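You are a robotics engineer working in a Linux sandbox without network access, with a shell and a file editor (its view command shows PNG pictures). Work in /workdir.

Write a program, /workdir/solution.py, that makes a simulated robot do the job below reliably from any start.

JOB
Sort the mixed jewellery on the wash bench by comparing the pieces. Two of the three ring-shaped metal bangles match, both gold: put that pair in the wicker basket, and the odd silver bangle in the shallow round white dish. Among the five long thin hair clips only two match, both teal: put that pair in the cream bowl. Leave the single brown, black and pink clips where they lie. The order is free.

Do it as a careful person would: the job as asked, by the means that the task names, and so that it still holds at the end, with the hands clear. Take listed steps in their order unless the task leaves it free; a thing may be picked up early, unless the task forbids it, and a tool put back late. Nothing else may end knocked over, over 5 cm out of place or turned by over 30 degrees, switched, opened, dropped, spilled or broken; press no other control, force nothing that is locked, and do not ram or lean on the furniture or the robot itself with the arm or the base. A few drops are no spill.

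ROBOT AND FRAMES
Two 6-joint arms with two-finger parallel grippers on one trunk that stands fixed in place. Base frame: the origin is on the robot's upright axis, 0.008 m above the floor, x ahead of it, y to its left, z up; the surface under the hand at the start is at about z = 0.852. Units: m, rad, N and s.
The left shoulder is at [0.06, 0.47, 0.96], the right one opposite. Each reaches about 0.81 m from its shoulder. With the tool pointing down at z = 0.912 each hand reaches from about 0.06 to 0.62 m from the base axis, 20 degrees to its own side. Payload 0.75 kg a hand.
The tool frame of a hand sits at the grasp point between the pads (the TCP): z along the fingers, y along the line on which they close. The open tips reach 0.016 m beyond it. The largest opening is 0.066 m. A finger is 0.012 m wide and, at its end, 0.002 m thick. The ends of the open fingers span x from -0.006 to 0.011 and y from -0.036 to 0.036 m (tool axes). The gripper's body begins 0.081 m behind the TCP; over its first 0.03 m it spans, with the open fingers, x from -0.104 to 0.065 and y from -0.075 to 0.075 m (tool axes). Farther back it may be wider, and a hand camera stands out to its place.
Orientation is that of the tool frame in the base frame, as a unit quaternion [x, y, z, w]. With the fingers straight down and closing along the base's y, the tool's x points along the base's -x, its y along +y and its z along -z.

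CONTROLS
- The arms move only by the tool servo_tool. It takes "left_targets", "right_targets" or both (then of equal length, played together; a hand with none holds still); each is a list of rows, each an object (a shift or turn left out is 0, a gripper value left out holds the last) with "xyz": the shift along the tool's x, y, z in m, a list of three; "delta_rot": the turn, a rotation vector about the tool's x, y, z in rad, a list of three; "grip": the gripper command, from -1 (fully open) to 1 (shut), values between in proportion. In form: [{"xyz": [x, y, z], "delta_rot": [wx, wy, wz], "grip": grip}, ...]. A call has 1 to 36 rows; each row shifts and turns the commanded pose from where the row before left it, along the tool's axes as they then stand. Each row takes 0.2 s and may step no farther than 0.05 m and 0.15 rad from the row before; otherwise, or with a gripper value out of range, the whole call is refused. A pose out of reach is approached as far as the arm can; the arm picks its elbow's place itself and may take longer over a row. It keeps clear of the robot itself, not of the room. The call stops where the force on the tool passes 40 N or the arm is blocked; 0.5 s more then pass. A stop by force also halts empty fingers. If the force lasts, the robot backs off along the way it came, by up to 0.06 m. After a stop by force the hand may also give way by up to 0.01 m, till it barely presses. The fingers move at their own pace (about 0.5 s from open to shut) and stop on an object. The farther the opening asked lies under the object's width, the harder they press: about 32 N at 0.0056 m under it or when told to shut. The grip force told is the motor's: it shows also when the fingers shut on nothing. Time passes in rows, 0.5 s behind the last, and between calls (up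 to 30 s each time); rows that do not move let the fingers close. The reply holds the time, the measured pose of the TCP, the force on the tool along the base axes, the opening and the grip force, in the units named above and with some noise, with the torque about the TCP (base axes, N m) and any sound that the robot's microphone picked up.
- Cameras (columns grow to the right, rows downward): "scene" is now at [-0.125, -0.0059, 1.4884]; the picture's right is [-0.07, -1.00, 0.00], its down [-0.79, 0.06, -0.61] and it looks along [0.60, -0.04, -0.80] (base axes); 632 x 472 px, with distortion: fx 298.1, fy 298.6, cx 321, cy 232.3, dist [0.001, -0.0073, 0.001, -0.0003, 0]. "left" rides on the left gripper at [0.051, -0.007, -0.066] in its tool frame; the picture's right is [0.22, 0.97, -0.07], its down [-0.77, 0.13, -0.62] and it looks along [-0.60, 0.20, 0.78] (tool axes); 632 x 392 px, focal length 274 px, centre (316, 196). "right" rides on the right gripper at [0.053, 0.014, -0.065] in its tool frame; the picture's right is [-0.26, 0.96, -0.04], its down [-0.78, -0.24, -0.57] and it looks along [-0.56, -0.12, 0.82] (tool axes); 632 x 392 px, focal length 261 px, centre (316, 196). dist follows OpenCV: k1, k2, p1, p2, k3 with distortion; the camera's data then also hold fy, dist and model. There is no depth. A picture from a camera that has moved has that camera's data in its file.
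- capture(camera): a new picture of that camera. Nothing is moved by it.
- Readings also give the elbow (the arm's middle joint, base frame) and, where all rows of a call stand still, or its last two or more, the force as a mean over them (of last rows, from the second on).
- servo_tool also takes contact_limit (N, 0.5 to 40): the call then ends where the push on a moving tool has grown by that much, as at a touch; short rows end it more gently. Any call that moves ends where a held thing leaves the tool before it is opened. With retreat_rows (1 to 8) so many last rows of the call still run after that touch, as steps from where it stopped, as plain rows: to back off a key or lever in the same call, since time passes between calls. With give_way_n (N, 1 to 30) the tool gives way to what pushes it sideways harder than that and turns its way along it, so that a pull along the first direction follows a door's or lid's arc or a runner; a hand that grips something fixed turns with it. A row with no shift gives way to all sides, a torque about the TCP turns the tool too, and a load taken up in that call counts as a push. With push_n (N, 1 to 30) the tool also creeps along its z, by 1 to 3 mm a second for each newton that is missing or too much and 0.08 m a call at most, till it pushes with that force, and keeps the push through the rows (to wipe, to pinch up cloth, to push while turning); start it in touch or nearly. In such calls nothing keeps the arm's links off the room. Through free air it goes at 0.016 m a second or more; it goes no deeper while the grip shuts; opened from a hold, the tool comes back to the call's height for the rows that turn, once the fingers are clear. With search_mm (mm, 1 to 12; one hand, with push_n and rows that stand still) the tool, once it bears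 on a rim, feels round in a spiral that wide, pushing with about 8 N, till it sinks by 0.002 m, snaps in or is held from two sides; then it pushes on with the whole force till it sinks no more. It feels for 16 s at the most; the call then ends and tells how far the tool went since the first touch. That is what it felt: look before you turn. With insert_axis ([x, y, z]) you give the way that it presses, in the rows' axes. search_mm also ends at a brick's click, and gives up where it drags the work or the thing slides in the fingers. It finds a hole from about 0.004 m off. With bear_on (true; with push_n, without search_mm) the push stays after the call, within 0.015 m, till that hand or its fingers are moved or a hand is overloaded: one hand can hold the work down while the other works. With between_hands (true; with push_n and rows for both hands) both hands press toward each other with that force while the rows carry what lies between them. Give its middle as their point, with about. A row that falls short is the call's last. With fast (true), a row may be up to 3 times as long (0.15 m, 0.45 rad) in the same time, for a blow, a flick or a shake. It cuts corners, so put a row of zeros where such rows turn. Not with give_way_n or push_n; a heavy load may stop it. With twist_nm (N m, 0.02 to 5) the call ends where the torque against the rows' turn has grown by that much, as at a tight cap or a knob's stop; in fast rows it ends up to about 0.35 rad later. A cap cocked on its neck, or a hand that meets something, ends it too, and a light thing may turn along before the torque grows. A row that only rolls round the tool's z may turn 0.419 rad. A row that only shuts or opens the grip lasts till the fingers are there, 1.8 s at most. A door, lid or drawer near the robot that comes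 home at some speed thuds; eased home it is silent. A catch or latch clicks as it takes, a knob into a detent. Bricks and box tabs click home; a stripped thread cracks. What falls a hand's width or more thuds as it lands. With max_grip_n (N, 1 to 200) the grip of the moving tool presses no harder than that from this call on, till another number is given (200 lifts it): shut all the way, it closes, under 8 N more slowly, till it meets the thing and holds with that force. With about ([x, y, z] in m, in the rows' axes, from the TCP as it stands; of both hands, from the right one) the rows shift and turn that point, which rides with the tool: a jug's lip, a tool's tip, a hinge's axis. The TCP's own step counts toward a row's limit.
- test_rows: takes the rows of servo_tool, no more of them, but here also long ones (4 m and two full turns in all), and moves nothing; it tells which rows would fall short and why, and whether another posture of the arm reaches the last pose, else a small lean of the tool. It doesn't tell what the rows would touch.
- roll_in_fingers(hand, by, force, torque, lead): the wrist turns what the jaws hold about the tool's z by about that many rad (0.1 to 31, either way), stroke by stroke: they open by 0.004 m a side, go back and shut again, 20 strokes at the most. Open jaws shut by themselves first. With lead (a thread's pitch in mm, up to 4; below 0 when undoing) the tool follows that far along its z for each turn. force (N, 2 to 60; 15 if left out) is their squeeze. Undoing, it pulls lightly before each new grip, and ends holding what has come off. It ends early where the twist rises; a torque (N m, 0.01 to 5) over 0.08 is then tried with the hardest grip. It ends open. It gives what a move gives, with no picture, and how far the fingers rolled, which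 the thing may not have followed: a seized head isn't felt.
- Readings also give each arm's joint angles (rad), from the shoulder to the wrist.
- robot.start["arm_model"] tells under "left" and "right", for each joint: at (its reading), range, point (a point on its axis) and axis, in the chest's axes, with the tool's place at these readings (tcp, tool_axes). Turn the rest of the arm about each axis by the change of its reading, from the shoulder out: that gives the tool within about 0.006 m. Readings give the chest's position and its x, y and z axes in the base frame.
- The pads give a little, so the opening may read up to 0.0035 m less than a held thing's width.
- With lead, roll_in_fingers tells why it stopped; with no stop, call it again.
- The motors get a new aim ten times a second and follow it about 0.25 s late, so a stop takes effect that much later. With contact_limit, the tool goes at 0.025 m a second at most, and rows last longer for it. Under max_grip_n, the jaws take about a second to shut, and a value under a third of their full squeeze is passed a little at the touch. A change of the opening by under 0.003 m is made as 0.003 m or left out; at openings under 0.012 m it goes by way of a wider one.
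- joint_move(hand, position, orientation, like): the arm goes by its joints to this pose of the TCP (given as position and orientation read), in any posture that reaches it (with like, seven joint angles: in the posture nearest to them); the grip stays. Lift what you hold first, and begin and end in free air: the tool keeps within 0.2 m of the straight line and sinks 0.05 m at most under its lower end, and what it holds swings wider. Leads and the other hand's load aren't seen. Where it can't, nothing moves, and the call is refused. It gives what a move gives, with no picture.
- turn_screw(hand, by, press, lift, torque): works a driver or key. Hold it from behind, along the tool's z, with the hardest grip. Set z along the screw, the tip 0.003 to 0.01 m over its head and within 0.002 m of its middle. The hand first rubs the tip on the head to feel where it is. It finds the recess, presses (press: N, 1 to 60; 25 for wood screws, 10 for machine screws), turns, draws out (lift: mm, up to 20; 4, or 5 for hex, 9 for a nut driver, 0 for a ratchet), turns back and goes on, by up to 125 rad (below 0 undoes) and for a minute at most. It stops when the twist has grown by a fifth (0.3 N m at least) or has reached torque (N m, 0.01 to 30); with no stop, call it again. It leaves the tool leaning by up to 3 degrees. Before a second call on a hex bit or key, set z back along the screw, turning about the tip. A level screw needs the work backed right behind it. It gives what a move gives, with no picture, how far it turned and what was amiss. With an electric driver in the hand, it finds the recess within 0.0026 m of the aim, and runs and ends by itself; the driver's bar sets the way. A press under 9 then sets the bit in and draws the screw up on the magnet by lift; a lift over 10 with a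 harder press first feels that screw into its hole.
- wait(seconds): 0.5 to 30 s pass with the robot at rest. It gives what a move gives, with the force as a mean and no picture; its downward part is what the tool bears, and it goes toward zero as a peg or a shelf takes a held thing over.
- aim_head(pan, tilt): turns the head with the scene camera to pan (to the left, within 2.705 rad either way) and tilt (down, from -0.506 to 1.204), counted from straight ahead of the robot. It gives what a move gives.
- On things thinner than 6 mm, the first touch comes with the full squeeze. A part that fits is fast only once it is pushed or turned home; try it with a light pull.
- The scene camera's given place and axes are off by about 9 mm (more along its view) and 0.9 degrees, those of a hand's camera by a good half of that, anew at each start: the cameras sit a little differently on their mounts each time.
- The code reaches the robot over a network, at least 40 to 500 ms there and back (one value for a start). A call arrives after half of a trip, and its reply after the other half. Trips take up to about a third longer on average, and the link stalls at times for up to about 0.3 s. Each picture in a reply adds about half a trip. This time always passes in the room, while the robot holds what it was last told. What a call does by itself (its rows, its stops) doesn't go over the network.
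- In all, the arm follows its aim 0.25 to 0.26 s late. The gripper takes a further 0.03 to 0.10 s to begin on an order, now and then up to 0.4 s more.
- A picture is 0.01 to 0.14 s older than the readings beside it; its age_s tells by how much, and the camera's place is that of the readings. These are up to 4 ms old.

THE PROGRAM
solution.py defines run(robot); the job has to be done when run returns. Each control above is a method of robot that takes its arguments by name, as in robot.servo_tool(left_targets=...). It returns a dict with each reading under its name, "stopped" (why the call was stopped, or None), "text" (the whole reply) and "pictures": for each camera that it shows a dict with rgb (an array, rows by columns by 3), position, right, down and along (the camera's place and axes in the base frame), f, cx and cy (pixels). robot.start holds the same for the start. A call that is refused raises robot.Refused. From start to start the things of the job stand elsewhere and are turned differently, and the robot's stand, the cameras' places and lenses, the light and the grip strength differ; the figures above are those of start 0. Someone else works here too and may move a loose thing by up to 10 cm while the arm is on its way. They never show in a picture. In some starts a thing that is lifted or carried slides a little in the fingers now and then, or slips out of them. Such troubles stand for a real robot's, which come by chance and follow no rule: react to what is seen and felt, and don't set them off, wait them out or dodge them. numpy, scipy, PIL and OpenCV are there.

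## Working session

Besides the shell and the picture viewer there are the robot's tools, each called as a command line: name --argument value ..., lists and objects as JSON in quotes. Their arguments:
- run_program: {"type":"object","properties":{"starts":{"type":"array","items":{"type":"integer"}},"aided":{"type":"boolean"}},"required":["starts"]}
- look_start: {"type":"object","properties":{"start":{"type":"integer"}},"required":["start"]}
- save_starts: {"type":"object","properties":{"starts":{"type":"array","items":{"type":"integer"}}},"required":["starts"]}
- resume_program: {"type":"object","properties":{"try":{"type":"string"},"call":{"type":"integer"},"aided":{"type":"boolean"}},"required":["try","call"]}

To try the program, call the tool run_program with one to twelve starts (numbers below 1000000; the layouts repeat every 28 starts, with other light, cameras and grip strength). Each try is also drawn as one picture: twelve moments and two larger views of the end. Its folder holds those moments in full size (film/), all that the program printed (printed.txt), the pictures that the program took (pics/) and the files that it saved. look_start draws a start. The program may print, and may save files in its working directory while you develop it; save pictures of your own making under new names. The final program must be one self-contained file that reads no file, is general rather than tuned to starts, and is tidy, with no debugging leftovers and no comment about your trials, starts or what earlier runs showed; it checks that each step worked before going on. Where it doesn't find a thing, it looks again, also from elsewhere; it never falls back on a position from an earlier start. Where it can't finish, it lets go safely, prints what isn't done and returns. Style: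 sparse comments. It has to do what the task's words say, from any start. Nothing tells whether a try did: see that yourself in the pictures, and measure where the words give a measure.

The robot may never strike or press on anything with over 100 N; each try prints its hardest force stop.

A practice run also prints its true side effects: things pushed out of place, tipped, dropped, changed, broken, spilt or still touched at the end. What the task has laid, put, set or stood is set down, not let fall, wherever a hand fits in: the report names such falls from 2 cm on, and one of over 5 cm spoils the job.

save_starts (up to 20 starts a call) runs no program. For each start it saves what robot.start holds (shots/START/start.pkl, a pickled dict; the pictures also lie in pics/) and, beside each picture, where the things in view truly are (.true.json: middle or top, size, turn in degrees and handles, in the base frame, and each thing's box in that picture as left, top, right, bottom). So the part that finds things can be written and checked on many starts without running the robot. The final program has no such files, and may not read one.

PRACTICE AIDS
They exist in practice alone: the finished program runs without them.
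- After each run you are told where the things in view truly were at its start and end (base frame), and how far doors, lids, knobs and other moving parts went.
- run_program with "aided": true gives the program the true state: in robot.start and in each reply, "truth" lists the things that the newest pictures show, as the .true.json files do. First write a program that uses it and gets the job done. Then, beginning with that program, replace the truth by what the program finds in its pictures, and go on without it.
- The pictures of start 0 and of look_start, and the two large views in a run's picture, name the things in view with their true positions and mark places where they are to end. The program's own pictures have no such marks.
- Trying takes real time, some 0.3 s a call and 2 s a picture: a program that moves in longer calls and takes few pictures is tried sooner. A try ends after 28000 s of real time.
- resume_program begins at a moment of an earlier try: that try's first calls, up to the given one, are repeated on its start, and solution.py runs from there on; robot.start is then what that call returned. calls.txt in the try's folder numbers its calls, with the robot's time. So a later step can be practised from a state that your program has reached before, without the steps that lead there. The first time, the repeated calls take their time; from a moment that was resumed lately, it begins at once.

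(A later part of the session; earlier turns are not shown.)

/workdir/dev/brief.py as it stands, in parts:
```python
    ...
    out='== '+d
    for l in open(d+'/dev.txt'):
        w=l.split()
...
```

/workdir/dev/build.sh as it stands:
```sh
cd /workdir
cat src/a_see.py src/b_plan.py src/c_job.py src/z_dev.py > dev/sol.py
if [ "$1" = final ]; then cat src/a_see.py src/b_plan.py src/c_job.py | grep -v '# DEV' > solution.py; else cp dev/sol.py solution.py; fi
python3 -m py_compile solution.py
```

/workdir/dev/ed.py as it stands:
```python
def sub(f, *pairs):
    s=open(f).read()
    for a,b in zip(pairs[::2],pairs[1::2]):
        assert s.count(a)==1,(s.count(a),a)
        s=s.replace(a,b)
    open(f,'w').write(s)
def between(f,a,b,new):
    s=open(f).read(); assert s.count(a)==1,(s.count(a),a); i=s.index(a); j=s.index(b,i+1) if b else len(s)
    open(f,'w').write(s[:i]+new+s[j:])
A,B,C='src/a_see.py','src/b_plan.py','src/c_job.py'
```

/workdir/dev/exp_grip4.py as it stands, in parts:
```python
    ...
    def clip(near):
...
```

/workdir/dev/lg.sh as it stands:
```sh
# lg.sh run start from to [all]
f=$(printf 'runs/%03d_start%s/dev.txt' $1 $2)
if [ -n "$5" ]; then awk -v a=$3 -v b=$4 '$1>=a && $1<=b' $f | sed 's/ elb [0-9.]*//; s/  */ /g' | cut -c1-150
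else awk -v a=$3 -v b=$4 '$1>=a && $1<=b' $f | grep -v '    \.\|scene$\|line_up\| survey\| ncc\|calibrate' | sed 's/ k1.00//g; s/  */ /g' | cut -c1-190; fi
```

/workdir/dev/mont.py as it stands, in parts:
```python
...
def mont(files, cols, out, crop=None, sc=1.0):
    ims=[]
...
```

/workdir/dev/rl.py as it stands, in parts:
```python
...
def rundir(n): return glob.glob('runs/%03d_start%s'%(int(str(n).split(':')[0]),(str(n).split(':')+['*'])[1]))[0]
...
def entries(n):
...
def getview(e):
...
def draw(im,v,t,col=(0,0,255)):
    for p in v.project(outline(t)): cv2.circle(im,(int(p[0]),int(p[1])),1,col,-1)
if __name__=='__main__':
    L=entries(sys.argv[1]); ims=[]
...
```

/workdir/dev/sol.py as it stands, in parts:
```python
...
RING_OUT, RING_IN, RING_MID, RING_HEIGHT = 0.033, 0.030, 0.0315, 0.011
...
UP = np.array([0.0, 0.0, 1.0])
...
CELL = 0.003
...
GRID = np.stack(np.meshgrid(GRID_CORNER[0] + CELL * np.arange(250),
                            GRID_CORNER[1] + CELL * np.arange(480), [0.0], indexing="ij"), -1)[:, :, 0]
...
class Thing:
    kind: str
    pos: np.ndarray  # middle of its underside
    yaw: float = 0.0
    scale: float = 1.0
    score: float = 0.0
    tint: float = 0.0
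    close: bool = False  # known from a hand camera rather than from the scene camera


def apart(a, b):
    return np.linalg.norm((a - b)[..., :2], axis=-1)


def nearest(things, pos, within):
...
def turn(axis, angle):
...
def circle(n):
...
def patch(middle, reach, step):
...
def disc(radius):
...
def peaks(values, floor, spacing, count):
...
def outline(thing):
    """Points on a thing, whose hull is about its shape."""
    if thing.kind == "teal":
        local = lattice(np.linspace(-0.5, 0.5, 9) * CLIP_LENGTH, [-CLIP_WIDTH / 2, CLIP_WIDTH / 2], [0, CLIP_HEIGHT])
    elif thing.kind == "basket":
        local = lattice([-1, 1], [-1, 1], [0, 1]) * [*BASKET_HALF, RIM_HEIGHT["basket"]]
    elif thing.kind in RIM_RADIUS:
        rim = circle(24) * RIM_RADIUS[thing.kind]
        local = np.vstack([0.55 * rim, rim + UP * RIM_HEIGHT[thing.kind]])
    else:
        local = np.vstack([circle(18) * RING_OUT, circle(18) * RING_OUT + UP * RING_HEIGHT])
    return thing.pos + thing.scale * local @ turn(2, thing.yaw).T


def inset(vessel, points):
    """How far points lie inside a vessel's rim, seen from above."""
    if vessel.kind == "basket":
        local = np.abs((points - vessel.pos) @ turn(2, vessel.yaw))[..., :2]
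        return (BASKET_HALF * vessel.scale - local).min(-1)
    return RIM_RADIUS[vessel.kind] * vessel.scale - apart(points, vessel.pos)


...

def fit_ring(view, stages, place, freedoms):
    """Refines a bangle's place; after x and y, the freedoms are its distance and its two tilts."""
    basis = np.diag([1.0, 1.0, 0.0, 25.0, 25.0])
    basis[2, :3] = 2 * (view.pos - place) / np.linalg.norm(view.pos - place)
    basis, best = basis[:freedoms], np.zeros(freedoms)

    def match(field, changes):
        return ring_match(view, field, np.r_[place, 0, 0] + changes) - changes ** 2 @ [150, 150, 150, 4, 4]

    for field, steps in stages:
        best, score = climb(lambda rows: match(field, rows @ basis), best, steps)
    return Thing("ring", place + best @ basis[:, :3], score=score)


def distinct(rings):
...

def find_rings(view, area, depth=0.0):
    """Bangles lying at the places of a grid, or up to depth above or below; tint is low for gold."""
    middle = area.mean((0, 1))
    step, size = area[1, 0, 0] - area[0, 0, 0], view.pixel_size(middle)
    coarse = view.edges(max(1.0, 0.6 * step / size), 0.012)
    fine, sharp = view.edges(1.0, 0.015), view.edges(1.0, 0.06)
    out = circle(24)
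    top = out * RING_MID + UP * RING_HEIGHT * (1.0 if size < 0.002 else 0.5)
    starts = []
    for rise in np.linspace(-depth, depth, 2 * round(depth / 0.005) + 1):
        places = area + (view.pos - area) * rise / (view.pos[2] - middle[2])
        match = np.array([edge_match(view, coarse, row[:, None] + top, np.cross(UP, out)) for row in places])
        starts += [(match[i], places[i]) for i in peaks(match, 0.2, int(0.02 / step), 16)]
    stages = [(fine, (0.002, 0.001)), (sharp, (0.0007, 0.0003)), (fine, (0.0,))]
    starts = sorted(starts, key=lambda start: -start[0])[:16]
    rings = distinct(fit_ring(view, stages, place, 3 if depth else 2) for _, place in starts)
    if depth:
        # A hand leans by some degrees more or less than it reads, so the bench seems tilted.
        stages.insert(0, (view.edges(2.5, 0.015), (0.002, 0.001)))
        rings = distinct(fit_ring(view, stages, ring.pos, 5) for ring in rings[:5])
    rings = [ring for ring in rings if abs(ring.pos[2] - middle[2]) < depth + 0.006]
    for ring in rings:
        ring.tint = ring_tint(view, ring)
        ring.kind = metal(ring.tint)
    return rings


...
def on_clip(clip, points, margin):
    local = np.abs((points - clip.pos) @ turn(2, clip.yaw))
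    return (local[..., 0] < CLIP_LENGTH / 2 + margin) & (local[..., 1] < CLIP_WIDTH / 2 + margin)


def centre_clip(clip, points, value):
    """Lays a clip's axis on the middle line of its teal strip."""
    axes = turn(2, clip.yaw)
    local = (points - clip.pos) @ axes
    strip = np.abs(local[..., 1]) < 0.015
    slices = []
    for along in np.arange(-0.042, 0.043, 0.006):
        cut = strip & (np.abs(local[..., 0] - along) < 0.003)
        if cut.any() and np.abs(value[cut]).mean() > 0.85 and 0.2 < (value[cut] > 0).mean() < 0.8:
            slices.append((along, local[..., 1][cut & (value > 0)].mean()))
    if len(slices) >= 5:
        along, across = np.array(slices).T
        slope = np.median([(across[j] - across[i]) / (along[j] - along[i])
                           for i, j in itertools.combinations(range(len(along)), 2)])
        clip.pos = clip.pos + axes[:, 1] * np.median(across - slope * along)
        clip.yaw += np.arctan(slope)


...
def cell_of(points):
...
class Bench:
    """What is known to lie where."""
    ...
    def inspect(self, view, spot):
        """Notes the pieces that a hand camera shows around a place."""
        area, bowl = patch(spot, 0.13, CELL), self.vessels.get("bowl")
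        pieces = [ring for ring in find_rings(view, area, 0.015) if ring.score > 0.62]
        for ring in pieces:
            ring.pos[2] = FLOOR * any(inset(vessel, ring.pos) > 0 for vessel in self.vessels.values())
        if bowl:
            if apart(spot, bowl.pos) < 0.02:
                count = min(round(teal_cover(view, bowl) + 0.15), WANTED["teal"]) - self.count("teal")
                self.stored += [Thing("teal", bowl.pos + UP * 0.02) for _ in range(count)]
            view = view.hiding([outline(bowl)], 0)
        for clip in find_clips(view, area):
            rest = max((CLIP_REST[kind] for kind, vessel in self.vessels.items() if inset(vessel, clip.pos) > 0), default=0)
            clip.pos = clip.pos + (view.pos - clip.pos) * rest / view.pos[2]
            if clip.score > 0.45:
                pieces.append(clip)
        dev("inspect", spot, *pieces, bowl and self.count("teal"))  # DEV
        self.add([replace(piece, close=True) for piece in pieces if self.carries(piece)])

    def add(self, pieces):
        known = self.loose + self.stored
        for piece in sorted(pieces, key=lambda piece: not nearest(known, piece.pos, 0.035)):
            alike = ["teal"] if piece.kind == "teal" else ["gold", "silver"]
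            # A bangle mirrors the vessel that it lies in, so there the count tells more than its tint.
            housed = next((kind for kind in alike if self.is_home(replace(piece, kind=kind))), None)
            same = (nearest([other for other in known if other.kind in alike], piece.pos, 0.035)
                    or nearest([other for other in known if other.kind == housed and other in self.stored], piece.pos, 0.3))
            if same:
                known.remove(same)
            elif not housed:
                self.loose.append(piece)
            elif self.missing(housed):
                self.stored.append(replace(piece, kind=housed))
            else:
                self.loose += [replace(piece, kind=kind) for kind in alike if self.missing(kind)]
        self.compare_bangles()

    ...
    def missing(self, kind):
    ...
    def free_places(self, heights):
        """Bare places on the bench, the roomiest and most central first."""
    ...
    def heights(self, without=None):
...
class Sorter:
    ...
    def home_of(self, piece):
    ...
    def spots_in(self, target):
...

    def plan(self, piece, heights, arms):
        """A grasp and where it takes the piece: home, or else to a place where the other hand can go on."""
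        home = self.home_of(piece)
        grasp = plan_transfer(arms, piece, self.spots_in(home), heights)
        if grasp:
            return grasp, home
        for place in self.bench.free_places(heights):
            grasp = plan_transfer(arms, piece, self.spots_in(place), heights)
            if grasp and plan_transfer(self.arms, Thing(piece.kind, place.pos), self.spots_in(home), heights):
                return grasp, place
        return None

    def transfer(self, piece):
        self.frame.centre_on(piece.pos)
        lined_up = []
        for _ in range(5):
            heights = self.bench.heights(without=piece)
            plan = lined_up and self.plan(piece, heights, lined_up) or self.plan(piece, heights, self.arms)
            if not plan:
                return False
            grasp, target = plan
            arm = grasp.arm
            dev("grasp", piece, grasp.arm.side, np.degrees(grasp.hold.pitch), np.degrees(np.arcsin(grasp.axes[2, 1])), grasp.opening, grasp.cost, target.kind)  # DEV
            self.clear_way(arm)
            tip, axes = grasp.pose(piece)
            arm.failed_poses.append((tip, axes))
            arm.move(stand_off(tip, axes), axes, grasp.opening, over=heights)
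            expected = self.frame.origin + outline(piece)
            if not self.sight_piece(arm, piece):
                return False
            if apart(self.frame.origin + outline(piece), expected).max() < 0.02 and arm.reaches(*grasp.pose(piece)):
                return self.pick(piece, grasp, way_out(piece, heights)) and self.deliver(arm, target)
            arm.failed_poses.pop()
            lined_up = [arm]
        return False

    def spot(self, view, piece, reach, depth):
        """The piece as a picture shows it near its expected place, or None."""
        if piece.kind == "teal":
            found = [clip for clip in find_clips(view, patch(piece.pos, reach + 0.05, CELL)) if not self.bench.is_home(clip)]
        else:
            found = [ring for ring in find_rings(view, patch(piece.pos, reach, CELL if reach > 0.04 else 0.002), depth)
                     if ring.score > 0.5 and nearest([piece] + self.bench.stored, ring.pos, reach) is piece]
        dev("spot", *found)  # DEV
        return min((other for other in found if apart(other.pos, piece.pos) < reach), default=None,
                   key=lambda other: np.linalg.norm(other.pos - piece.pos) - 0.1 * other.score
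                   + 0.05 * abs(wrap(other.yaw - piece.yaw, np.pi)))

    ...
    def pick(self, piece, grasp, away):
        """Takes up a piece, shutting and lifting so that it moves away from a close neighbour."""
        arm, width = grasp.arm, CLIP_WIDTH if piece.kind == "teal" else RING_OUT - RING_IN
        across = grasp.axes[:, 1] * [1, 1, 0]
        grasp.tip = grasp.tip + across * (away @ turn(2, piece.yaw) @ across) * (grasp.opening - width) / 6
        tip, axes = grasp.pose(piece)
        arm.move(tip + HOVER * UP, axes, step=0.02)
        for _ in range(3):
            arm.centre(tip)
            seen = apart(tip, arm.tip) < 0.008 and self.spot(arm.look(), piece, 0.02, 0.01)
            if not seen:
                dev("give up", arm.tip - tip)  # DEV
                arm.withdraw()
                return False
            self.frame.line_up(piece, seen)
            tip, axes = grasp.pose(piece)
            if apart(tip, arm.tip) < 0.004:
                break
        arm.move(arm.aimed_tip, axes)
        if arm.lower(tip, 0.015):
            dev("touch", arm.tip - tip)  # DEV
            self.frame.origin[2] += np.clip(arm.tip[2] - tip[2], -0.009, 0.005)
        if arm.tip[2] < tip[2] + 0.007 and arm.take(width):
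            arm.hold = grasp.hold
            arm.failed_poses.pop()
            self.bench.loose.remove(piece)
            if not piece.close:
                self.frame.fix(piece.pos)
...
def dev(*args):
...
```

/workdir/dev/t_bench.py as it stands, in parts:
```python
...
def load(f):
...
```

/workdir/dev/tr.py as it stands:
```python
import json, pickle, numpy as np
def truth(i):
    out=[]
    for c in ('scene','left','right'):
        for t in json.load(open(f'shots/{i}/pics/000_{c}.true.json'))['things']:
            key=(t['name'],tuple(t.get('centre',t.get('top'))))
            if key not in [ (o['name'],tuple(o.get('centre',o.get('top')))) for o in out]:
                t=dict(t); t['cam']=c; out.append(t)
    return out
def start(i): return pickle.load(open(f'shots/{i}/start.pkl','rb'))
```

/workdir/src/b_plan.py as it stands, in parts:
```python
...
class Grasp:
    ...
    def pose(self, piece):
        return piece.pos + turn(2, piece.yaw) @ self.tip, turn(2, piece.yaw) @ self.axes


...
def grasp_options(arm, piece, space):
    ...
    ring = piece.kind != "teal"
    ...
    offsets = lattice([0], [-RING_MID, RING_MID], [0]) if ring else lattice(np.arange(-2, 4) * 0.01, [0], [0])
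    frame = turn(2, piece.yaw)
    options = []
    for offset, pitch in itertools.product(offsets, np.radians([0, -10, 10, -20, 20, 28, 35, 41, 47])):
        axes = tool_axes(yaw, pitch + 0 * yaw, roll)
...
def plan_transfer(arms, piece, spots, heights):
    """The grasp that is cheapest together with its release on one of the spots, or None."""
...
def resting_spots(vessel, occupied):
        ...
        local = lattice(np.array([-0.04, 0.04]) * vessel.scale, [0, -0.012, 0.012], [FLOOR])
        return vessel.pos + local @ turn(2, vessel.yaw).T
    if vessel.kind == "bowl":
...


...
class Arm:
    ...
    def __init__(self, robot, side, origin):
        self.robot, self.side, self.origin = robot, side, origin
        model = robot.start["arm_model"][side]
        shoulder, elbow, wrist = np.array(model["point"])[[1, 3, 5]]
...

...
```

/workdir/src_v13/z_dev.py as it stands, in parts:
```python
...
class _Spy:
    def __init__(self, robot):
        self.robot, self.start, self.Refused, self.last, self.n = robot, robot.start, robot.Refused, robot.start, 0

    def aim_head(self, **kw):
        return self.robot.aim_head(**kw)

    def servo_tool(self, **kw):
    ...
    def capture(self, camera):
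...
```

View /workdir/dev/m0.png

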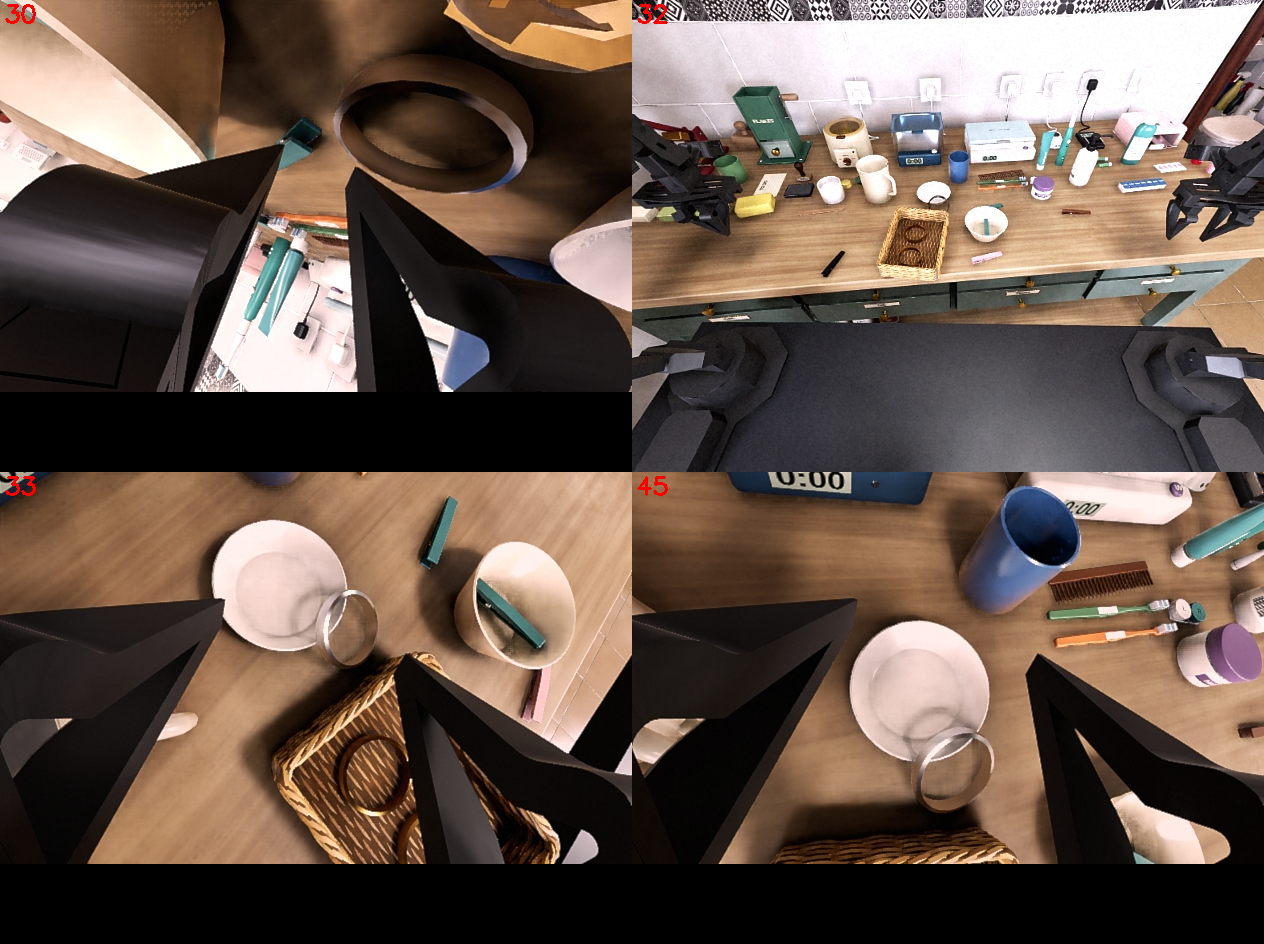

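```bash
cd /workdir && cat > /tmp/e.py <<'E'
import sys; sys.path.insert(0,'dev')
from ed import *
between(A,'    def free_places(self, heights):','    def heights(self','''    def free_places(self, heights):
        """Bare places on the bench, first the roomy ones that both arms reach best."""
        room = CELL * ndimage.distance_transform_edt(self.top & (heights < 0.002))
        merit = np.minimum(room, 0.065) - 0.25 * apart(np.abs(GRID), np.array([0.06, -0.47, 0.0]))
        return [Thing("bench", GRID[index]) for index in peaks(merit - (room < 0.047), -0.5, 11, 8)]

''')
E
python3 /tmp/e.py && sh dev/build.sh && python3 dev/t_stage.py 17:11 17:13 17:17 18:14 18:16 18:22 18:26 18:27 19:29 19:34 19:36 19:39 19:41 19:43 19:47 19:73 22:43 22:47 22:75 22:69 22:62
```

```text
17:11 [ 0.53 -0.11] direct l p47 10.6 0.6s | [0.29 0.21] r p41 5.1 + l p28 3.2 9.4s
17:13 [ 0.56 -0.1 ] direct r p47 13.9 0.6s | [ 0.32 -0.38] r p20 0.8 + r p47 12.8 8.7s
17:17 [ 0.55 -0.1 ] direct r p47 7.6 0.7s | [ 0.35 -0.01] r p20 0.8 + l p28 4.0 6.7s
18:14 [ 0.53 -0.12] direct r p47 7.7 0.6s | [ 0.37 -0.23] r p10 0.4 + r p47 7.5 7.1s
18:16 [ 0.56 -0.02] direct l p41 4.7 0.6s | [0.3  0.29] l p41 2.4 + l p28 3.2 9.8s
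18:22 [ 0.55 -0.12] direct r p47 10.3 0.6s | [ 0.35 -0.21] r p20 0.3 + r p47 10.4 9.0s
18:26 [0.57 0.  ] direct l p35 5.3 0.7s | [0.62 0.55] l p35 2.1 + l p35 3.8 10.4s
18:27 [ 0.47 -0.11] direct r p41 8.0 0.6s | [ 0.26 -0.39] r p0 0.3 + r p41 6.9 9.6s
19:29 [ 0.53 -0.11] direct r p41 9.1 0.6s | [ 0.29 -0.28] r p10 0.5 + r p41 8.8 9.9s
19:34 [ 0.5 -0.2] direct r p41 8.4 0.6s | [ 0.3 -0.2] r p0 0.1 + l p41 6.1 6.8s
19:36 [ 0.48 -0.12] direct l p41 7.3 0.7s | [0.27 0.28] l p47 4.0 + l p20 2.8 9.4s
19:39 [ 0.52 -0.11] direct l p41 9.5 0.6s | [0.29 0.21] r p35 5.2 + l p28 3.1 8.0s
19:41 [ 0.52 -0.1 ] direct r p47 11.6 0.7s | [ 0.29 -0.38] r p10 0.7 + r p41 10.8 10.2s
19:43 [ 0.6  -0.03] direct l p47 16.3 0.6s | [ 0.39 -0.2 ] r p47 2.9 + l p47 12.0 10.0s
19:47 [ 0.54 -0.08] direct l p47 9.4 0.7s | [ 0.35 -0.02] r p20 1.0 + l p28 4.6 9.2s
19:73 [ 0.54 -0.13] direct r p41 6.5 0.6s | [ 0.34 -0.04] r p10 0.6 + l p28 4.6 7.0s
22:43 [ 0.6  -0.03] direct l p47 11.3 0.7s | [ 0.39 -0.2 ] r p41 3.5 + l p47 8.6 10.5s
22:47 [ 0.54 -0.08] direct l p47 8.8 0.6s | [ 0.35 -0.02] r p20 0.9 + l p28 4.6 8.1s
22:75 [ 0.55 -0.11] direct l p47 12.0 0.6s | [ 0.36 -0.04] r p20 0.9 + l p41 6.3 9.2s
22:69 [ 0.56 -0.1 ] direct r p47 15.1 0.8s | [ 0.3  -0.38] r p28 0.9 + r p47 13.8 10.1s
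22:62 [ 0.5  -0.19] direct r p47 10.2 0.7s | [ 0.29 -0.19] r p0 0.1 + l p41 5.1 6.2s
```

```bash
cd /workdir && cat > /tmp/e.py <<'E'
import sys; sys.path.insert(0,'dev')
from ed import *
sub(A,
'''rather than from the scene camera
''','''rather than from the scene camera
    lean: tuple = (0.0, 0.0)  # about x and y

    @property
    def axes(self):
        return turn(1, self.lean[1]) @ turn(0, self.lean[0]) @ turn(2, self.yaw)
''',
'local @ turn(2, thing.yaw).T','local @ thing.axes.T',
'(points - vessel.pos) @ turn(2, vessel.yaw)','(points - vessel.pos) @ vessel.axes',
'(points - clip.pos) @ turn(2, clip.yaw)','(points - clip.pos) @ clip.axes',
'''    axes = turn(2, clip.yaw)
    local = (points - clip.pos) @ axes
''','''    local = (points - clip.pos) @ clip.axes
''',
'clip.pos + axes[:, 1] *','clip.pos + clip.axes[:, 1] *',
'def fit_ring(view, stages, place, freedoms):','def fit_ring(view, stages, place, lean, freedoms):',
'np.r_[place, 0, 0] + changes','np.r_[place, lean] + changes',
'''    return Thing("ring", place + best @ basis[:, :3], score=score)
''','''    return Thing("ring", place + best @ basis[:, :3], score=score, lean=tuple(lean + best @ basis[:, 3:] * any(lean)))
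''',
'def find_rings(view, area, depth=0.0):','def find_rings(view, area, depth=0.0, lean=(0.0, 0.0)):',
'''    out = circle(24)
    top = out * RING_MID + UP * RING_HEIGHT * (1.0 if size < 0.002 else 0.5)
''','''    axes = Thing("ring", middle, lean=lean).axes
    out, up = circle(24) @ axes.T, axes[:, 2]
    top = out * RING_MID + up * RING_HEIGHT * (1.0 if size < 0.002 else 0.5)
''',
'row[:, None] + top, np.cross(UP, out))','row[:, None] + top, np.cross(up, out))',
'fit_ring(view, stages, place, 3 if depth else 2)','fit_ring(view, stages, place, lean, 3 if depth else 2)',
'fit_ring(view, stages, ring.pos, 5)','fit_ring(view, stages, ring.pos, lean, 5)',
)
sub(B,
'piece.pos + turn(2, piece.yaw) @ self.tip, turn(2, piece.yaw) @ self.axes','piece.pos + piece.axes @ self.tip, piece.axes @ self.axes',
'    frame = turn(2, piece.yaw)\n','    frame = piece.axes\n',
'local @ turn(2, vessel.yaw).T','local @ vessel.axes.T')
sub(C,'away @ turn(2, piece.yaw) @ across','away @ piece.axes @ across')
between(C,'    def plan(self, piece, heights, arms):','    def transfer(self','''    def plan(self, piece, heights, arms):
        """A grasp and where it takes the piece: home, or to a bare place from where that is much easier."""
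        home = self.home_of(piece)
        grasp = plan_transfer(arms, piece, self.spots_in(home), heights)
        plan, to_beat = ((grasp, home), grasp.cost - 2) if grasp else (None, np.inf)
        for place in self.bench.free_places(heights):
            if to_beat < 5:
                break
            onward = plan_transfer(self.arms, Thing(piece.kind, place.pos), self.spots_in(home), heights)
            grasp = onward and onward.cost < to_beat and plan_transfer(arms, piece, self.spots_in(place), heights)
            if grasp and grasp.cost + onward.cost < to_beat:
                plan, to_beat = (grasp, place), grasp.cost + onward.cost
        return plan

''')
E
python3 /tmp/e.py && sh dev/build.sh && cat > dev/t_lean.py <<'E'
from rl import *
import time,re
from multiprocessing import Pool
def jobs(name):
    k=None
    for l in open(rundir(name)+'/dev.txt'):
        w=l.split()
        if w[1:2]==['pic']: k=int(w[2])
        if w[1:2]==['inspect']: yield name,k,np.array([float(x) for x in l[l.index('[')+1:l.index(']')].split()])
def check(j):
    name,k,spot=j; cv2.setNumThreads(1)
    e=entries(name)[k]; v=getview(e)[0]; t0=time.time()
    flat=[r for r in find_rings(v,patch(spot,.13,CELL),.015) if r.score>.5]
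    t1=time.time()
    rings=distinct(r for lean in .5*circle(8)[:,:2] for r in find_rings(v,patch(spot+.02*UP,.13,CELL),.01,lean))
    T=['%.3f,%.3f t%d'%(*(t['centre']-e['origin'])[:2],t['tilt']) for t in e['truth'] if t['name']=='bangle' and 'centre' in t]
    f=lambda r:'<%.3f,%.3f,%.3f l%d,%d s%.2f t%.2f>'%(*r.pos,*np.degrees(r.lean),r.score,r.tint)
    return name,k,T,'F',*map(f,flat),'L',*[f(r) for r in rings if r.score>.45],'%.1f %.1f'%(t1-t0,time.time()-t1)
if __name__=='__main__':
    for r in Pool(2).map(check,[j for n in sys.argv[1:] for j in jobs(n)]): print(*r)
E
python3 dev/t_lean.py 22:43
```

```text
22:43 33 ['0.368,0.122 t0', '0.453,0.116 t0', '0.563,0.052 t29'] F L <0.563,0.061,0.011 l17,-25 s0.56 t0.06> <0.719,-0.003,0.006 l0,-29 s0.45 t0.49> 0.4 2.9
22:43 44 ['0.368,0.122 t0', '0.453,0.116 t0', '0.563,0.052 t29'] F L <0.563,0.060,0.012 l16,-25 s0.57 t0.05> <0.493,0.075,0.015 l18,-18 s0.46 t-0.20> 0.4 3.0
22:43 45 ['0.371,0.122 t0', '0.456,0.116 t0', '0.566,0.052 t29'] F <0.835,0.145,0.005 l0,0 s0.57 t0.23> L <0.721,0.003,0.028 l-20,-20 s0.51 t0.00> <0.845,0.072,0.007 l0,-28 s0.50 t0.57> <0.767,-0.076,0.007 l-18,19 s0.49 t0.06> <0.822,0.171,0.012 l19,21 s0.48 t0.10> <0.804,-0.066,0.008 l-20,15 s0.47 t0.27> <0.829,0.147,0.017 l27,0 s0.46 t0.12> <0.819,0.082,0.033 l18,-20 s0.45 t0.72> 0.4 3.0
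22:43 46 ['0.364,0.123 t0', '0.449,0.117 t0', '0.559,0.053 t29'] F <0.452,0.121,-0.001 l0,0 s0.76 t-0.00> <0.367,0.134,-0.004 l0,0 s0.67 t-0.44> L <0.453,0.122,0.006 l21,-19 s0.77 t0.04> <0.371,0.131,0.007 l-27,2 s0.59 t-0.35> 0.4 2.7
22:43 47 ['0.366,0.123 t0', '0.451,0.117 t0', '0.561,0.053 t29'] F <0.451,0.126,-0.008 l0,0 s0.75 t-0.33> L <0.458,0.125,0.009 l-26,0 s0.66 t0.02> <0.556,0.053,0.009 l-21,16 s0.62 t0.26> <0.616,0.096,0.030 l-19,-20 s0.54 t0.01> 0.4 2.9
22:43 48 ['0.363,0.121 t0', '0.448,0.115 t0', '0.558,0.051 t29'] F L <0.524,-0.083,0.006 l-2,30 s0.50 t-0.01> <0.437,-0.109,0.005 l19,-20 s0.45 t0.06> 0.4 2.9
22:43 49 ['0.365,0.121 t0', '0.450,0.115 t0', '0.560,0.051 t29'] F L <0.490,-0.103,0.029 l19,18 s0.52 t-0.06> 0.4 2.4
22:43 50 ['0.358,0.121 t0', '0.443,0.115 t0', '0.553,0.051 t29'] F <0.279,-0.395,0.014 l0,0 s0.60 t0.33> L <0.279,-0.394,0.021 l20,18 s0.68 t0.34> 0.4 2.8
22:43 51 ['0.360,0.119 t0', '0.445,0.113 t0', '0.555,0.049 t29'] F L 0.3 2.1
22:43 52 ['0.359,0.122 t0', '0.444,0.116 t0', '0.554,0.052 t29'] F L <0.266,-0.198,0.034 l20,19 s0.51 t0.08> 0.3 2.5
22:43 53 ['0.362,0.120 t0', '0.447,0.114 t0', '0.557,0.050 t29'] F L 0.3 1.8
22:43 54 ['0.363,0.125 t0', '0.448,0.119 t0', '0.558,0.055 t29'] F <0.355,0.139,0.018 l0,0 s0.51 t-0.39> L <0.361,0.139,0.008 l0,-28 s0.62 t-0.28> <0.240,0.203,0.006 l-19,19 s0.52 t0.15> <0.417,0.142,0.035 l0,-28 s0.51 t-0.13> <0.263,0.289,0.033 l20,20 s0.47 t-0.21> 0.4 2.8
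22:43 55 ['0.367,0.125 t0', '0.452,0.119 t0', '0.562,0.055 t29'] F L 0.3 2.6
22:43 56 ['0.365,0.128 t0', '0.450,0.122 t0', '0.560,0.058 t29'] F <0.242,0.385,-0.016 l0,0 s0.51 t0.10> L <0.244,0.384,0.006 l-20,20 s0.51 t0.32> 0.4 2.6
22:43 57 ['0.369,0.128 t0', '0.454,0.122 t0', '0.564,0.058 t29'] F L 0.3 2.1
```

```bash
cd /workdir && cat > /tmp/e.py <<'E'
import sys; sys.path.insert(0,'dev')
from ed import *
sub(A,
'''        if bowl:
            if apart(spot''','''        if self.missing("gold") + self.missing("silver") > sum(piece.kind != "teal" for piece in self.loose):
            pieces += [ring for ring in self.leaning_rings(view, area) if not nearest(pieces + self.stored, ring.pos, 0.04)][:1]
        if bowl:
            if apart(spot''',
'''    def add(self, pieces):
''','''    def leaning_rings(self, view, area):
        """Bangles that lie aslant at a vessel, with both their lower and their upper half resting on something."""
        heights, rings = cv2.dilate(self.heights(), disc(1)), []
        for lean in 0.52 * circle(12)[:, :2]:
            for ring in find_rings(view, area + 0.02 * UP, 0.01, lean):
                underside = ring.pos + circle(36) @ ring.axes.T * RING_MID
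                gap, upper = underside[:, 2] - heights[cell_of(underside)], underside[:, 2] > ring.pos[2]
                if ring.score > 0.52 and max(abs(gap[upper].min()), abs(gap[~upper].min())) < 0.012:
                    rings += [ring for vessel in self.vessels.values() if inset(vessel, ring.pos) > -RING_OUT]
        return distinct(rings)

    def add(self, pieces):
''')
sub('dev/t_lean.py','''    rings=distinct(r for lean in .5*circle(8)[:,:2] for r in find_rings(v,patch(spot+.02*UP,.13,CELL),.01,lean))
''','''    b=Bench(); b.vessels={k:Thing(**v) for k,v in e['vessels'].items()}
    rings=[r for r in b.leaning_rings(v,patch(spot,.13,CELL)) if not nearest([f for f in flat if f.score>.62],r.pos,.04)]
    if not rings: return name,k
''')
E
python3 /tmp/e.py && sh dev/build.sh && python3 dev/t_lean.py 22:43 19:39 19:38 19:43 19:47 18:26 19:34 22:62
```

```text
22:43 33
22:43 44
22:43 45
22:43 46
22:43 47
22:43 48
22:43 49
22:43 50
22:43 51
22:43 52
22:43 53
22:43 54
22:43 55
22:43 56
22:43 57
19:38 42
19:38 43
19:43 36
19:43 37
19:47 44
18:26 41 ['0.493,0.199 t0', '0.408,0.191 t0', '0.563,0.003 t0'] F <0.566,0.009,0.014 l0,0 s0.75 t0.28> <0.492,0.128,-0.019 l0,0 s0.53 t-0.15> L <0.486,0.197,0.009 l24,15 s0.79 t-0.14> 0.4 4.4
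18:26 45 ['0.493,0.199 t0', '0.408,0.191 t0', '0.563,0.003 t0'] F <0.566,0.010,0.015 l0,0 s0.76 t0.27> L <0.489,0.192,0.012 l-23,14 s0.74 t-0.32> 0.4 4.6
18:26 48 ['0.493,0.199 t0', '0.408,0.191 t0', '0.563,0.003 t0'] F <0.566,0.010,0.015 l0,0 s0.77 t0.28> <0.498,0.134,-0.002 l0,0 s0.53 t-0.14> L <0.489,0.195,0.013 l-23,13 s0.73 t-0.22> 0.4 4.5
19:34 44
22:62 41
```

```bash
cd /workdir && cat > /tmp/t.py <<'E'
import sys; sys.path.insert(0,'dev')
from rl import *
ims=[]
for k,spot in((33,[.6274,.0667,0]),(47,[.522,.105,0])):
    e=entries('22:43')[k]; v=getview(e)[0]; im=cv2.imread(e['file'])
    b=Bench(); b.vessels={k:Thing(**v) for k,v in e['vessels'].items()}
    heights=cv2.dilate(b.heights(),disc(1)); print(b.vessels['dish'])
    for lean in .52*circle(12)[:,:2]:
        for ring in find_rings(v,patch(np.array(spot)+.02*UP,.13,CELL),.01,lean):
            if apart(ring.pos,np.array([.56,.055,0]))<.02:
                u=ring.pos+circle(36)@ring.axes.T*RING_MID
                gap,upper=u[:,2]-heights[cell_of(u)],u[:,2]>ring.pos[2]
                print(k,np.degrees(lean).round(),np.degrees(ring.lean).round(),ring.pos,'%.2f'%ring.score,gap[upper].min().round(3),gap[~upper].min().round(3))
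                if ring.score>.54: draw(im,v,ring)
    draw(im,v,b.vessels['dish'],(0,255,0)); ims.append(im)
mont(ims,2,'dev/m0.png',sc=1)
E
python3 /tmp/t.py
```

```text
Thing(kind='dish', pos=array([0.6274, 0.0667, 0.    ]), yaw=0.0, scale=np.float64(1.011475040005162), score=0.9865676760673523, tint=-0.003797622164711356, close=False, lean=(0.0, 0.0))
33 [-15.  26.] [-17.  26.] [0.5619 0.0584 0.0053] 0.44 0.006 -0.037
33 [-26. -15.] [-26. -16.] [0.5693 0.0701 0.0285] 0.36 0.017 -0.009
33 [-15. -26.] [-14. -26.] [0.565  0.058  0.0059] 0.44 -0.017 -0.026
33 [ 15. -26.] [ 12. -29.] [0.5617 0.0571 0.0042] 0.65 -0.018 -0.012
33 [ 26. -15.] [ 22. -17.] [0.5649 0.0643 0.0136] 0.42 0.001 -0.019
Thing(kind='dish', pos=array([0.6274, 0.0667, 0.    ]), yaw=0.0, scale=np.float64(1.011475245192928), score=0.9862890243530273, tint=-0.0030385609716176987, close=False, lean=(0.0, 0.0))
47 [26. 15.] [25. 13.] [0.5572 0.0672 0.0231] 0.41 0.0 -0.019
47 [ 26. -15.] [ 23. -16.] [0.5605 0.0576 0.0041] 0.58 -0.015 -0.027
```

```bash
cd /workdir && cat > /tmp/e.py <<'E'
import sys; sys.path.insert(0,'dev')
from ed import *
between(A,'    def leaning_rings(self','    def add(self','''    def leaning_rings(self, view, area):
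        """Bangles that lie aslant at a vessel, with both their lower and their upper side borne."""
        heights, rings = cv2.dilate(self.heights(), disc(1)), []
        for lean in 0.52 * circle(12)[:, :2]:
            for ring in find_rings(view, area + 0.016 * UP, 0.015, lean):
                round_it = RING_MID * circle(36) @ ring.axes.T
                rests_at = heights[cell_of(ring.pos + round_it)] - round_it[:, 2]
                lower, upper = rests_at[round_it[:, 2] < -0.008].max(), rests_at[round_it[:, 2] > 0.004].max()
                ring.pos[2] = lower
                if ring.score > 0.52 and abs(upper - lower) < 0.012:
                    rings += [ring for vessel in self.vessels.values() if inset(vessel, ring.pos) > -RING_OUT]
        return distinct(rings)

''')
E
python3 /tmp/e.py && sh dev/build.sh && python3 dev/t_lean.py 22:43 19:38 19:43 19:47 19:34 22:62 | grep F
```

```text
22:43 33 ['0.368,0.122 t0', '0.453,0.116 t0', '0.563,0.052 t29'] F L <0.562,0.057,0.016 l12,-28 s0.65 t0.06> 0.4 4.7
22:43 44 ['0.368,0.122 t0', '0.453,0.116 t0', '0.563,0.052 t29'] F L <0.562,0.057,0.016 l12,-29 s0.65 t0.06> 0.4 4.9
22:43 47 ['0.366,0.123 t0', '0.451,0.117 t0', '0.561,0.053 t29'] F <0.451,0.126,-0.008 l0,0 s0.75 t-0.33> L <0.561,0.053,0.015 l2,-28 s0.69 t0.17> 0.4 4.9
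22:43 49 ['0.365,0.121 t0', '0.450,0.115 t0', '0.560,0.051 t29'] F L <0.497,-0.111,0.044 l-22,-15 s0.53 t0.06> 0.4 4.1
```

```bash
cd /workdir && cat > /tmp/e.py <<'E'
import sys; sys.path.insert(0,'dev')
from ed import *
sub(A,'ring.score > 0.52 and abs(upper','ring.score > 0.56 and abs(upper')
sub(C,
'''            found = [ring for ring in find_rings(view, patch(piece.pos, reach, CELL if reach > 0.04 else 0.002), depth)
''','''            area = patch(piece.pos, reach, CELL if reach > 0.04 else 0.002)
            found = [ring for ring in find_rings(view, area, depth, piece.lean)
''',
'''        if arm.lower(tip, 0.015):''','''        if arm.lower(tip, -0.004 if any(piece.lean) else 0.015):''')
E
python3 /tmp/e.py && sh dev/build.sh && awk '$2>211 && $2<224' runs/022_start43/calls.txt
```

```text
182 212.7 s servo_tool
183 214.6 s servo_tool
184 217.5 s servo_tool
185 217.7 s capture
186 223.7 s servo_tool
187 223.8 s capture
```

resume_program --try "022_start43" --call 184 --aided true

```text
start 43: the program crashed; ended at 218 s after 0 calls; force stops 0; side effects: none; picture: runs/023_start43/film.png
truly, at the start (base frame, m): bangle middle [0.463, 0.304, 0.862], turned -84.0 degrees; guest basket top [0.395, 0.111, 0.862], turned -6.0 degrees; bangle middle [0.32, 0.267, 0.862], turned 101.0 degrees; hair clip middle [0.557, -0.111, 0.858], turned -68.0 degrees; salts bowl top [0.455, -0.089, 0.861], turned -67.0 degrees; hair clip middle [0.51, -0.275, 0.858], turned 129.0 degrees; bangle middle [0.581, -0.03, 0.862], turned -80.0 degrees; spare soap dish top [0.611, 0.071, 0.86], turned -67.0 degrees; hair clip middle [0.54, -0.382, 0.858], turned -90.0 degrees; hair clip middle [0.334, 0.326, 0.858], turned -18.0 degrees; hair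 clip middle [0.359, -0.089, 0.858], turned -69.0 degrees; hair clip jaw middle [0.358, -0.086, 0.865], turned to -0.0 degrees (shut 0.0, open 19.0); guest basket middle [0.395, 0.111, 0.881], turned -6.0 degrees; salts bowl middle [0.455, -0.089, 0.882], turned -67.0 degrees; hair clip jaw middle [0.331, 0.327, 0.865], turned to -0.0 degrees (shut 0.0, open 19.0); hair clip jaw middle [0.556, -0.109, 0.865], turned to -0.0 degrees (shut 0.0, open 19.0)
truly, at the end (base frame, m): bangle middle [0.352, 0.122, 0.868], turned -39.0 degrees; guest basket top [0.396, 0.109, 0.862], turned -6.0 degrees; bangle middle [0.437, 0.116, 0.868], turned 99.0 degrees; salts bowl top [0.455, -0.089, 0.861], turned -67.0 degrees; bangle middle [0.547, 0.052, 0.878], turned -77.0 degrees; spare soap dish top [0.611, 0.071, 0.86], turned -68.0 degrees; hair clip middle [0.54, -0.382, 0.858], turned -90.0 degrees; hair clip middle [0.334, 0.326, 0.858], turned -18.0 degrees; hair clip middle [0.359, -0.089, 0.858], turned -69.0 degrees; hair clip jaw middle [0.331, 0.327, 0.865], turned to -0.0 degrees (shut 0.0, open 19.0); wooden spatula middle [0.54, 0.426, 0.858], turned -80.0 degrees; hair clip jaw middle [0.54, -0.379, 0.865], turned to -0.0 degrees (shut 0.0, open 19.0); cleaning sponge middle [0.548, 0.629, 0.874]; face mask cup middle [0.608, 0.404, 0.886], turned -84.0 degrees; guest basket middle [0.396, 0.109, 0.881], turned -6.0 degrees; hair clip jaw middle [0.358, -0.086, 0.865], turned to -0.0 degrees (shut 0.0, open 19.0)
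truly, parts that move: hair clip jaw turns from 0 (shut) to 19 (open) degrees: -0 at the start, -0 to -0 on the way, -0 at the end; hair clip jaw turns from 0 (shut) to 19 (open) degrees: -0 at the start, -0 to -0 on the way, -0 at the end; hair clip jaw turns from 0 (shut) to 19 (open) degrees: -0 at the start, -0 to -0 on the way, -0 at the end; hair clip jaw turns from 0 (shut) to 19 (open) degrees: -0 at the start, -0 to -0 on the way, -0 at the end; hair clip jaw turns from 0 (shut) to 19 (open) degrees: -0 at the start, -0 to -0 on the way, -0 at the end; hair clip jaw turns from 0 (shut) to 19 (open) degrees: -0 at the start, -0 to -0 on the way, -0 at the end; soap blanks drawer slides from 0 (shut) to 328 (open) mm: 0 at the start, 0 to 0 on the way, 0 at the end; wax drawer slides from 0 (shut) to 328 (open) mm: 0 at the start, 0 to 0 on the way, 0 at the end
Traceback (most recent call last):
  File "solution.py", line 1509, in run
    _run(_Spy(robot))
    ~~~~^^^^^^^^^^^^^
  File "solution.py", line 1436, in run
    sorter = Sorter(robot)
  File "solution.py", line 1500, in _spy_init
    _init(self, robot)
    ~~~~~^^^^^^^^^^^^^
  File "solution.py", line 1114, in __init__
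    self.frame = Frame(np.array(robot.start["pictures"]["scene"]["position"]))
                                ~~~~~~~~~~~~~~~~~~~~~~~^^^^^^^^^
KeyError: 'scene'
```

```bash
cd /workdir && cat > /tmp/e.py <<'E'
import sys,pickle,json; sys.path.insert(0,'dev')
from ed import *
import numpy as np
m=pickle.load(open('shots/0/start.pkl','rb'))['arm_model']
m={s:{k:np.array(m[s][k]).tolist() for k in('point','tcp')} for s in('left','right')}
sub('src/z_dev.py','''robot.Refused, robot.start, 0
''','''robot.Refused, robot.start, 0
        if "scene" not in robot.start.get("pictures", {}):
            self.start = dict(robot.start, pictures={c: robot.capture(camera=c)["pictures"][c] for c in ("scene", "left", "right")})
            self.start.setdefault("arm_model", %r)
'''%m)
E
python3 /tmp/e.py && sh dev/build.sh; wc -l src/*.py
```

```text
  723 src/a_see.py
  385 src/b_plan.py
  332 src/c_job.py
   75 src/z_dev.py
 1515 total
```

resume_program --try "022_start43" --call 184 --aided true

```text
start 43: the program ran to its end; ended at 365 s after 112 calls; force stops 0; side effects: none; picture: runs/024_start43/film.png
truly, at the start (base frame, m): bangle middle [0.463, 0.304, 0.862], turned -84.0 degrees; guest basket top [0.395, 0.111, 0.862], turned -6.0 degrees; bangle middle [0.32, 0.267, 0.862], turned 101.0 degrees; hair clip middle [0.557, -0.111, 0.858], turned -68.0 degrees; salts bowl top [0.455, -0.089, 0.861], turned -67.0 degrees; hair clip middle [0.51, -0.275, 0.858], turned 129.0 degrees; bangle middle [0.581, -0.03, 0.862], turned -80.0 degrees; spare soap dish top [0.611, 0.071, 0.86], turned -67.0 degrees; hair clip middle [0.54, -0.382, 0.858], turned -90.0 degrees; hair clip middle [0.334, 0.326, 0.858], turned -18.0 degrees; hair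 clip middle [0.359, -0.089, 0.858], turned -69.0 degrees; hair clip jaw middle [0.358, -0.086, 0.865], turned to -0.0 degrees (shut 0.0, open 19.0); guest basket middle [0.395, 0.111, 0.881], turned -6.0 degrees; salts bowl middle [0.455, -0.089, 0.882], turned -67.0 degrees; hair clip jaw middle [0.331, 0.327, 0.865], turned to -0.0 degrees (shut 0.0, open 19.0); hair clip jaw middle [0.556, -0.109, 0.865], turned to -0.0 degrees (shut 0.0, open 19.0)
truly, at the end (base frame, m): bangle middle [0.352, 0.122, 0.868], turned -39.0 degrees; guest basket top [0.396, 0.109, 0.862], turned -6.0 degrees; bangle middle [0.437, 0.116, 0.868], turned 99.0 degrees; hair clip middle [0.462, -0.091, 0.885], turned -102.0 degrees; salts bowl top [0.455, -0.089, 0.861], turned -67.0 degrees; bangle middle [0.614, 0.062, 0.867], turned -47.0 degrees; spare soap dish top [0.609, 0.062, 0.86], turned -77.0 degrees; hair clip middle [0.54, -0.382, 0.858], turned -90.0 degrees; hair clip middle [0.334, 0.326, 0.858], turned -18.0 degrees; hair clip middle [0.359, -0.089, 0.858], turned -69.0 degrees; hair clip jaw middle [0.331, 0.327, 0.865], turned to -0.0 degrees (shut 0.0, open 19.0); hair clip jaw middle [0.54, -0.379, 0.865], turned to -0.0 degrees (shut 0.0, open 19.0); wooden spatula middle [0.54, 0.426, 0.858], turned -80.0 degrees; cleaning sponge middle [0.548, 0.629, 0.874]; face mask cup middle [0.608, 0.404, 0.886], turned -84.0 degrees; guest basket middle [0.396, 0.109, 0.881], turned -6.0 degrees
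truly, parts that move: hair clip jaw turns from 0 (shut) to 19 (open) degrees: -0 at the start, -0 to -0 on the way, -0 at the end; hair clip jaw turns from 0 (shut) to 19 (open) degrees: -0 at the start, -0 to -0 on the way, -0 at the end; hair clip jaw turns from 0 (shut) to 19 (open) degrees: -0 at the start, -0 to -0 on the way, -0 at the end; hair clip jaw turns from 0 (shut) to 19 (open) degrees: -0 at the start, -0 to -0 on the way, -0 at the end; hair clip jaw turns from 0 (shut) to 19 (open) degrees: -0 at the start, -0 to -0 on the way, -0 at the end; soap blanks drawer slides from 0 (shut) to 328 (open) mm: 0 at the start, 0 to 0 on the way, 0 at the end; hair clip jaw turns from 0 (shut) to 19 (open) degrees: -0 at the start, -0 to -0 on the way, -0 at the end; ultrasonic cleaner button slides from 0 (shut) to 3 (open) mm: -0 at the start, -0 to -0 on the way, -0 at the end
All five pieces are sorted.
```

```bash
cd /workdir && sh dev/lg.sh 24 43 0 400 | grep -v ' pic ' | cut -c1-200
```

```text
 229.4 inspect [0.4122 0.105 0. ] <silver 0.439,0.121,0.006 y0 s0.74 t-0.07> <gold 0.353,0.134,0.006 y0 s0.64 t-0.44> <silver 0.553,0.047,0.016 y0 s0.74 t-0.00> 0
 229.4 grasp <silver 0.553,0.047,0.016 y0 s0.74 t-0.00> left 35 0 0.026 6.736 dish
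 241.2 spot <silver 0.550,0.050,0.006 y0 s0.67 t0.01>
 244.5 spot <silver 0.553,0.046,0.019 y0 s0.63 t0.08>
 259.5 shut 0.0068
 260.8 release 3.81 [0. 0. 0.0145] [-42.4822 8. ]
 269.1 release 3.914 [0. 0. 0.0183] [-40.9636 16. ]
 275.1 rim [-0.0185 0.0055 -0.009 ] 0.4136
 283.1 set True [ 0.0008 -0.0008 -0.0006] 0.0068
 287.9 spot <silver 0.614,0.060,-0.005 y0 s0.80 t0.02>
 297.0 inspect [ 0.4653 -0.0926 0. ] 1
 299.5 inspect [ 0.5753 -0.0926 0. ] <teal 0.559,-0.111,0.000 y110 s0.82 t0.06> 1
 299.5 grasp <teal 0.559,-0.111,0.000 y110 s0.82 t0.06> right 20 -8 0.023 8.799 bowl
 314.7 spot <teal 0.562,-0.117,0.000 y108 s0.67 t0.07>
 317.5 spot <teal 0.554,-0.108,0.000 y109 s0.55 t0.07>
 318.8 spot <teal 0.558,-0.110,0.000 y108 s0.61 t0.06>
 332.6 touch [ 0.0012 -0.0015 -0.0085]
 343.8 shut 0.0112
 347.7 release 2.227 [-0.011 0. 0.0357] [-12. 0.]
 350.3 rim [-0.0095 0.011 -0.008 ] 0.3698
 356.7 set True [-0.001 -0.0003 0.0008] 0.0112
 361.4 cover 2.288
```

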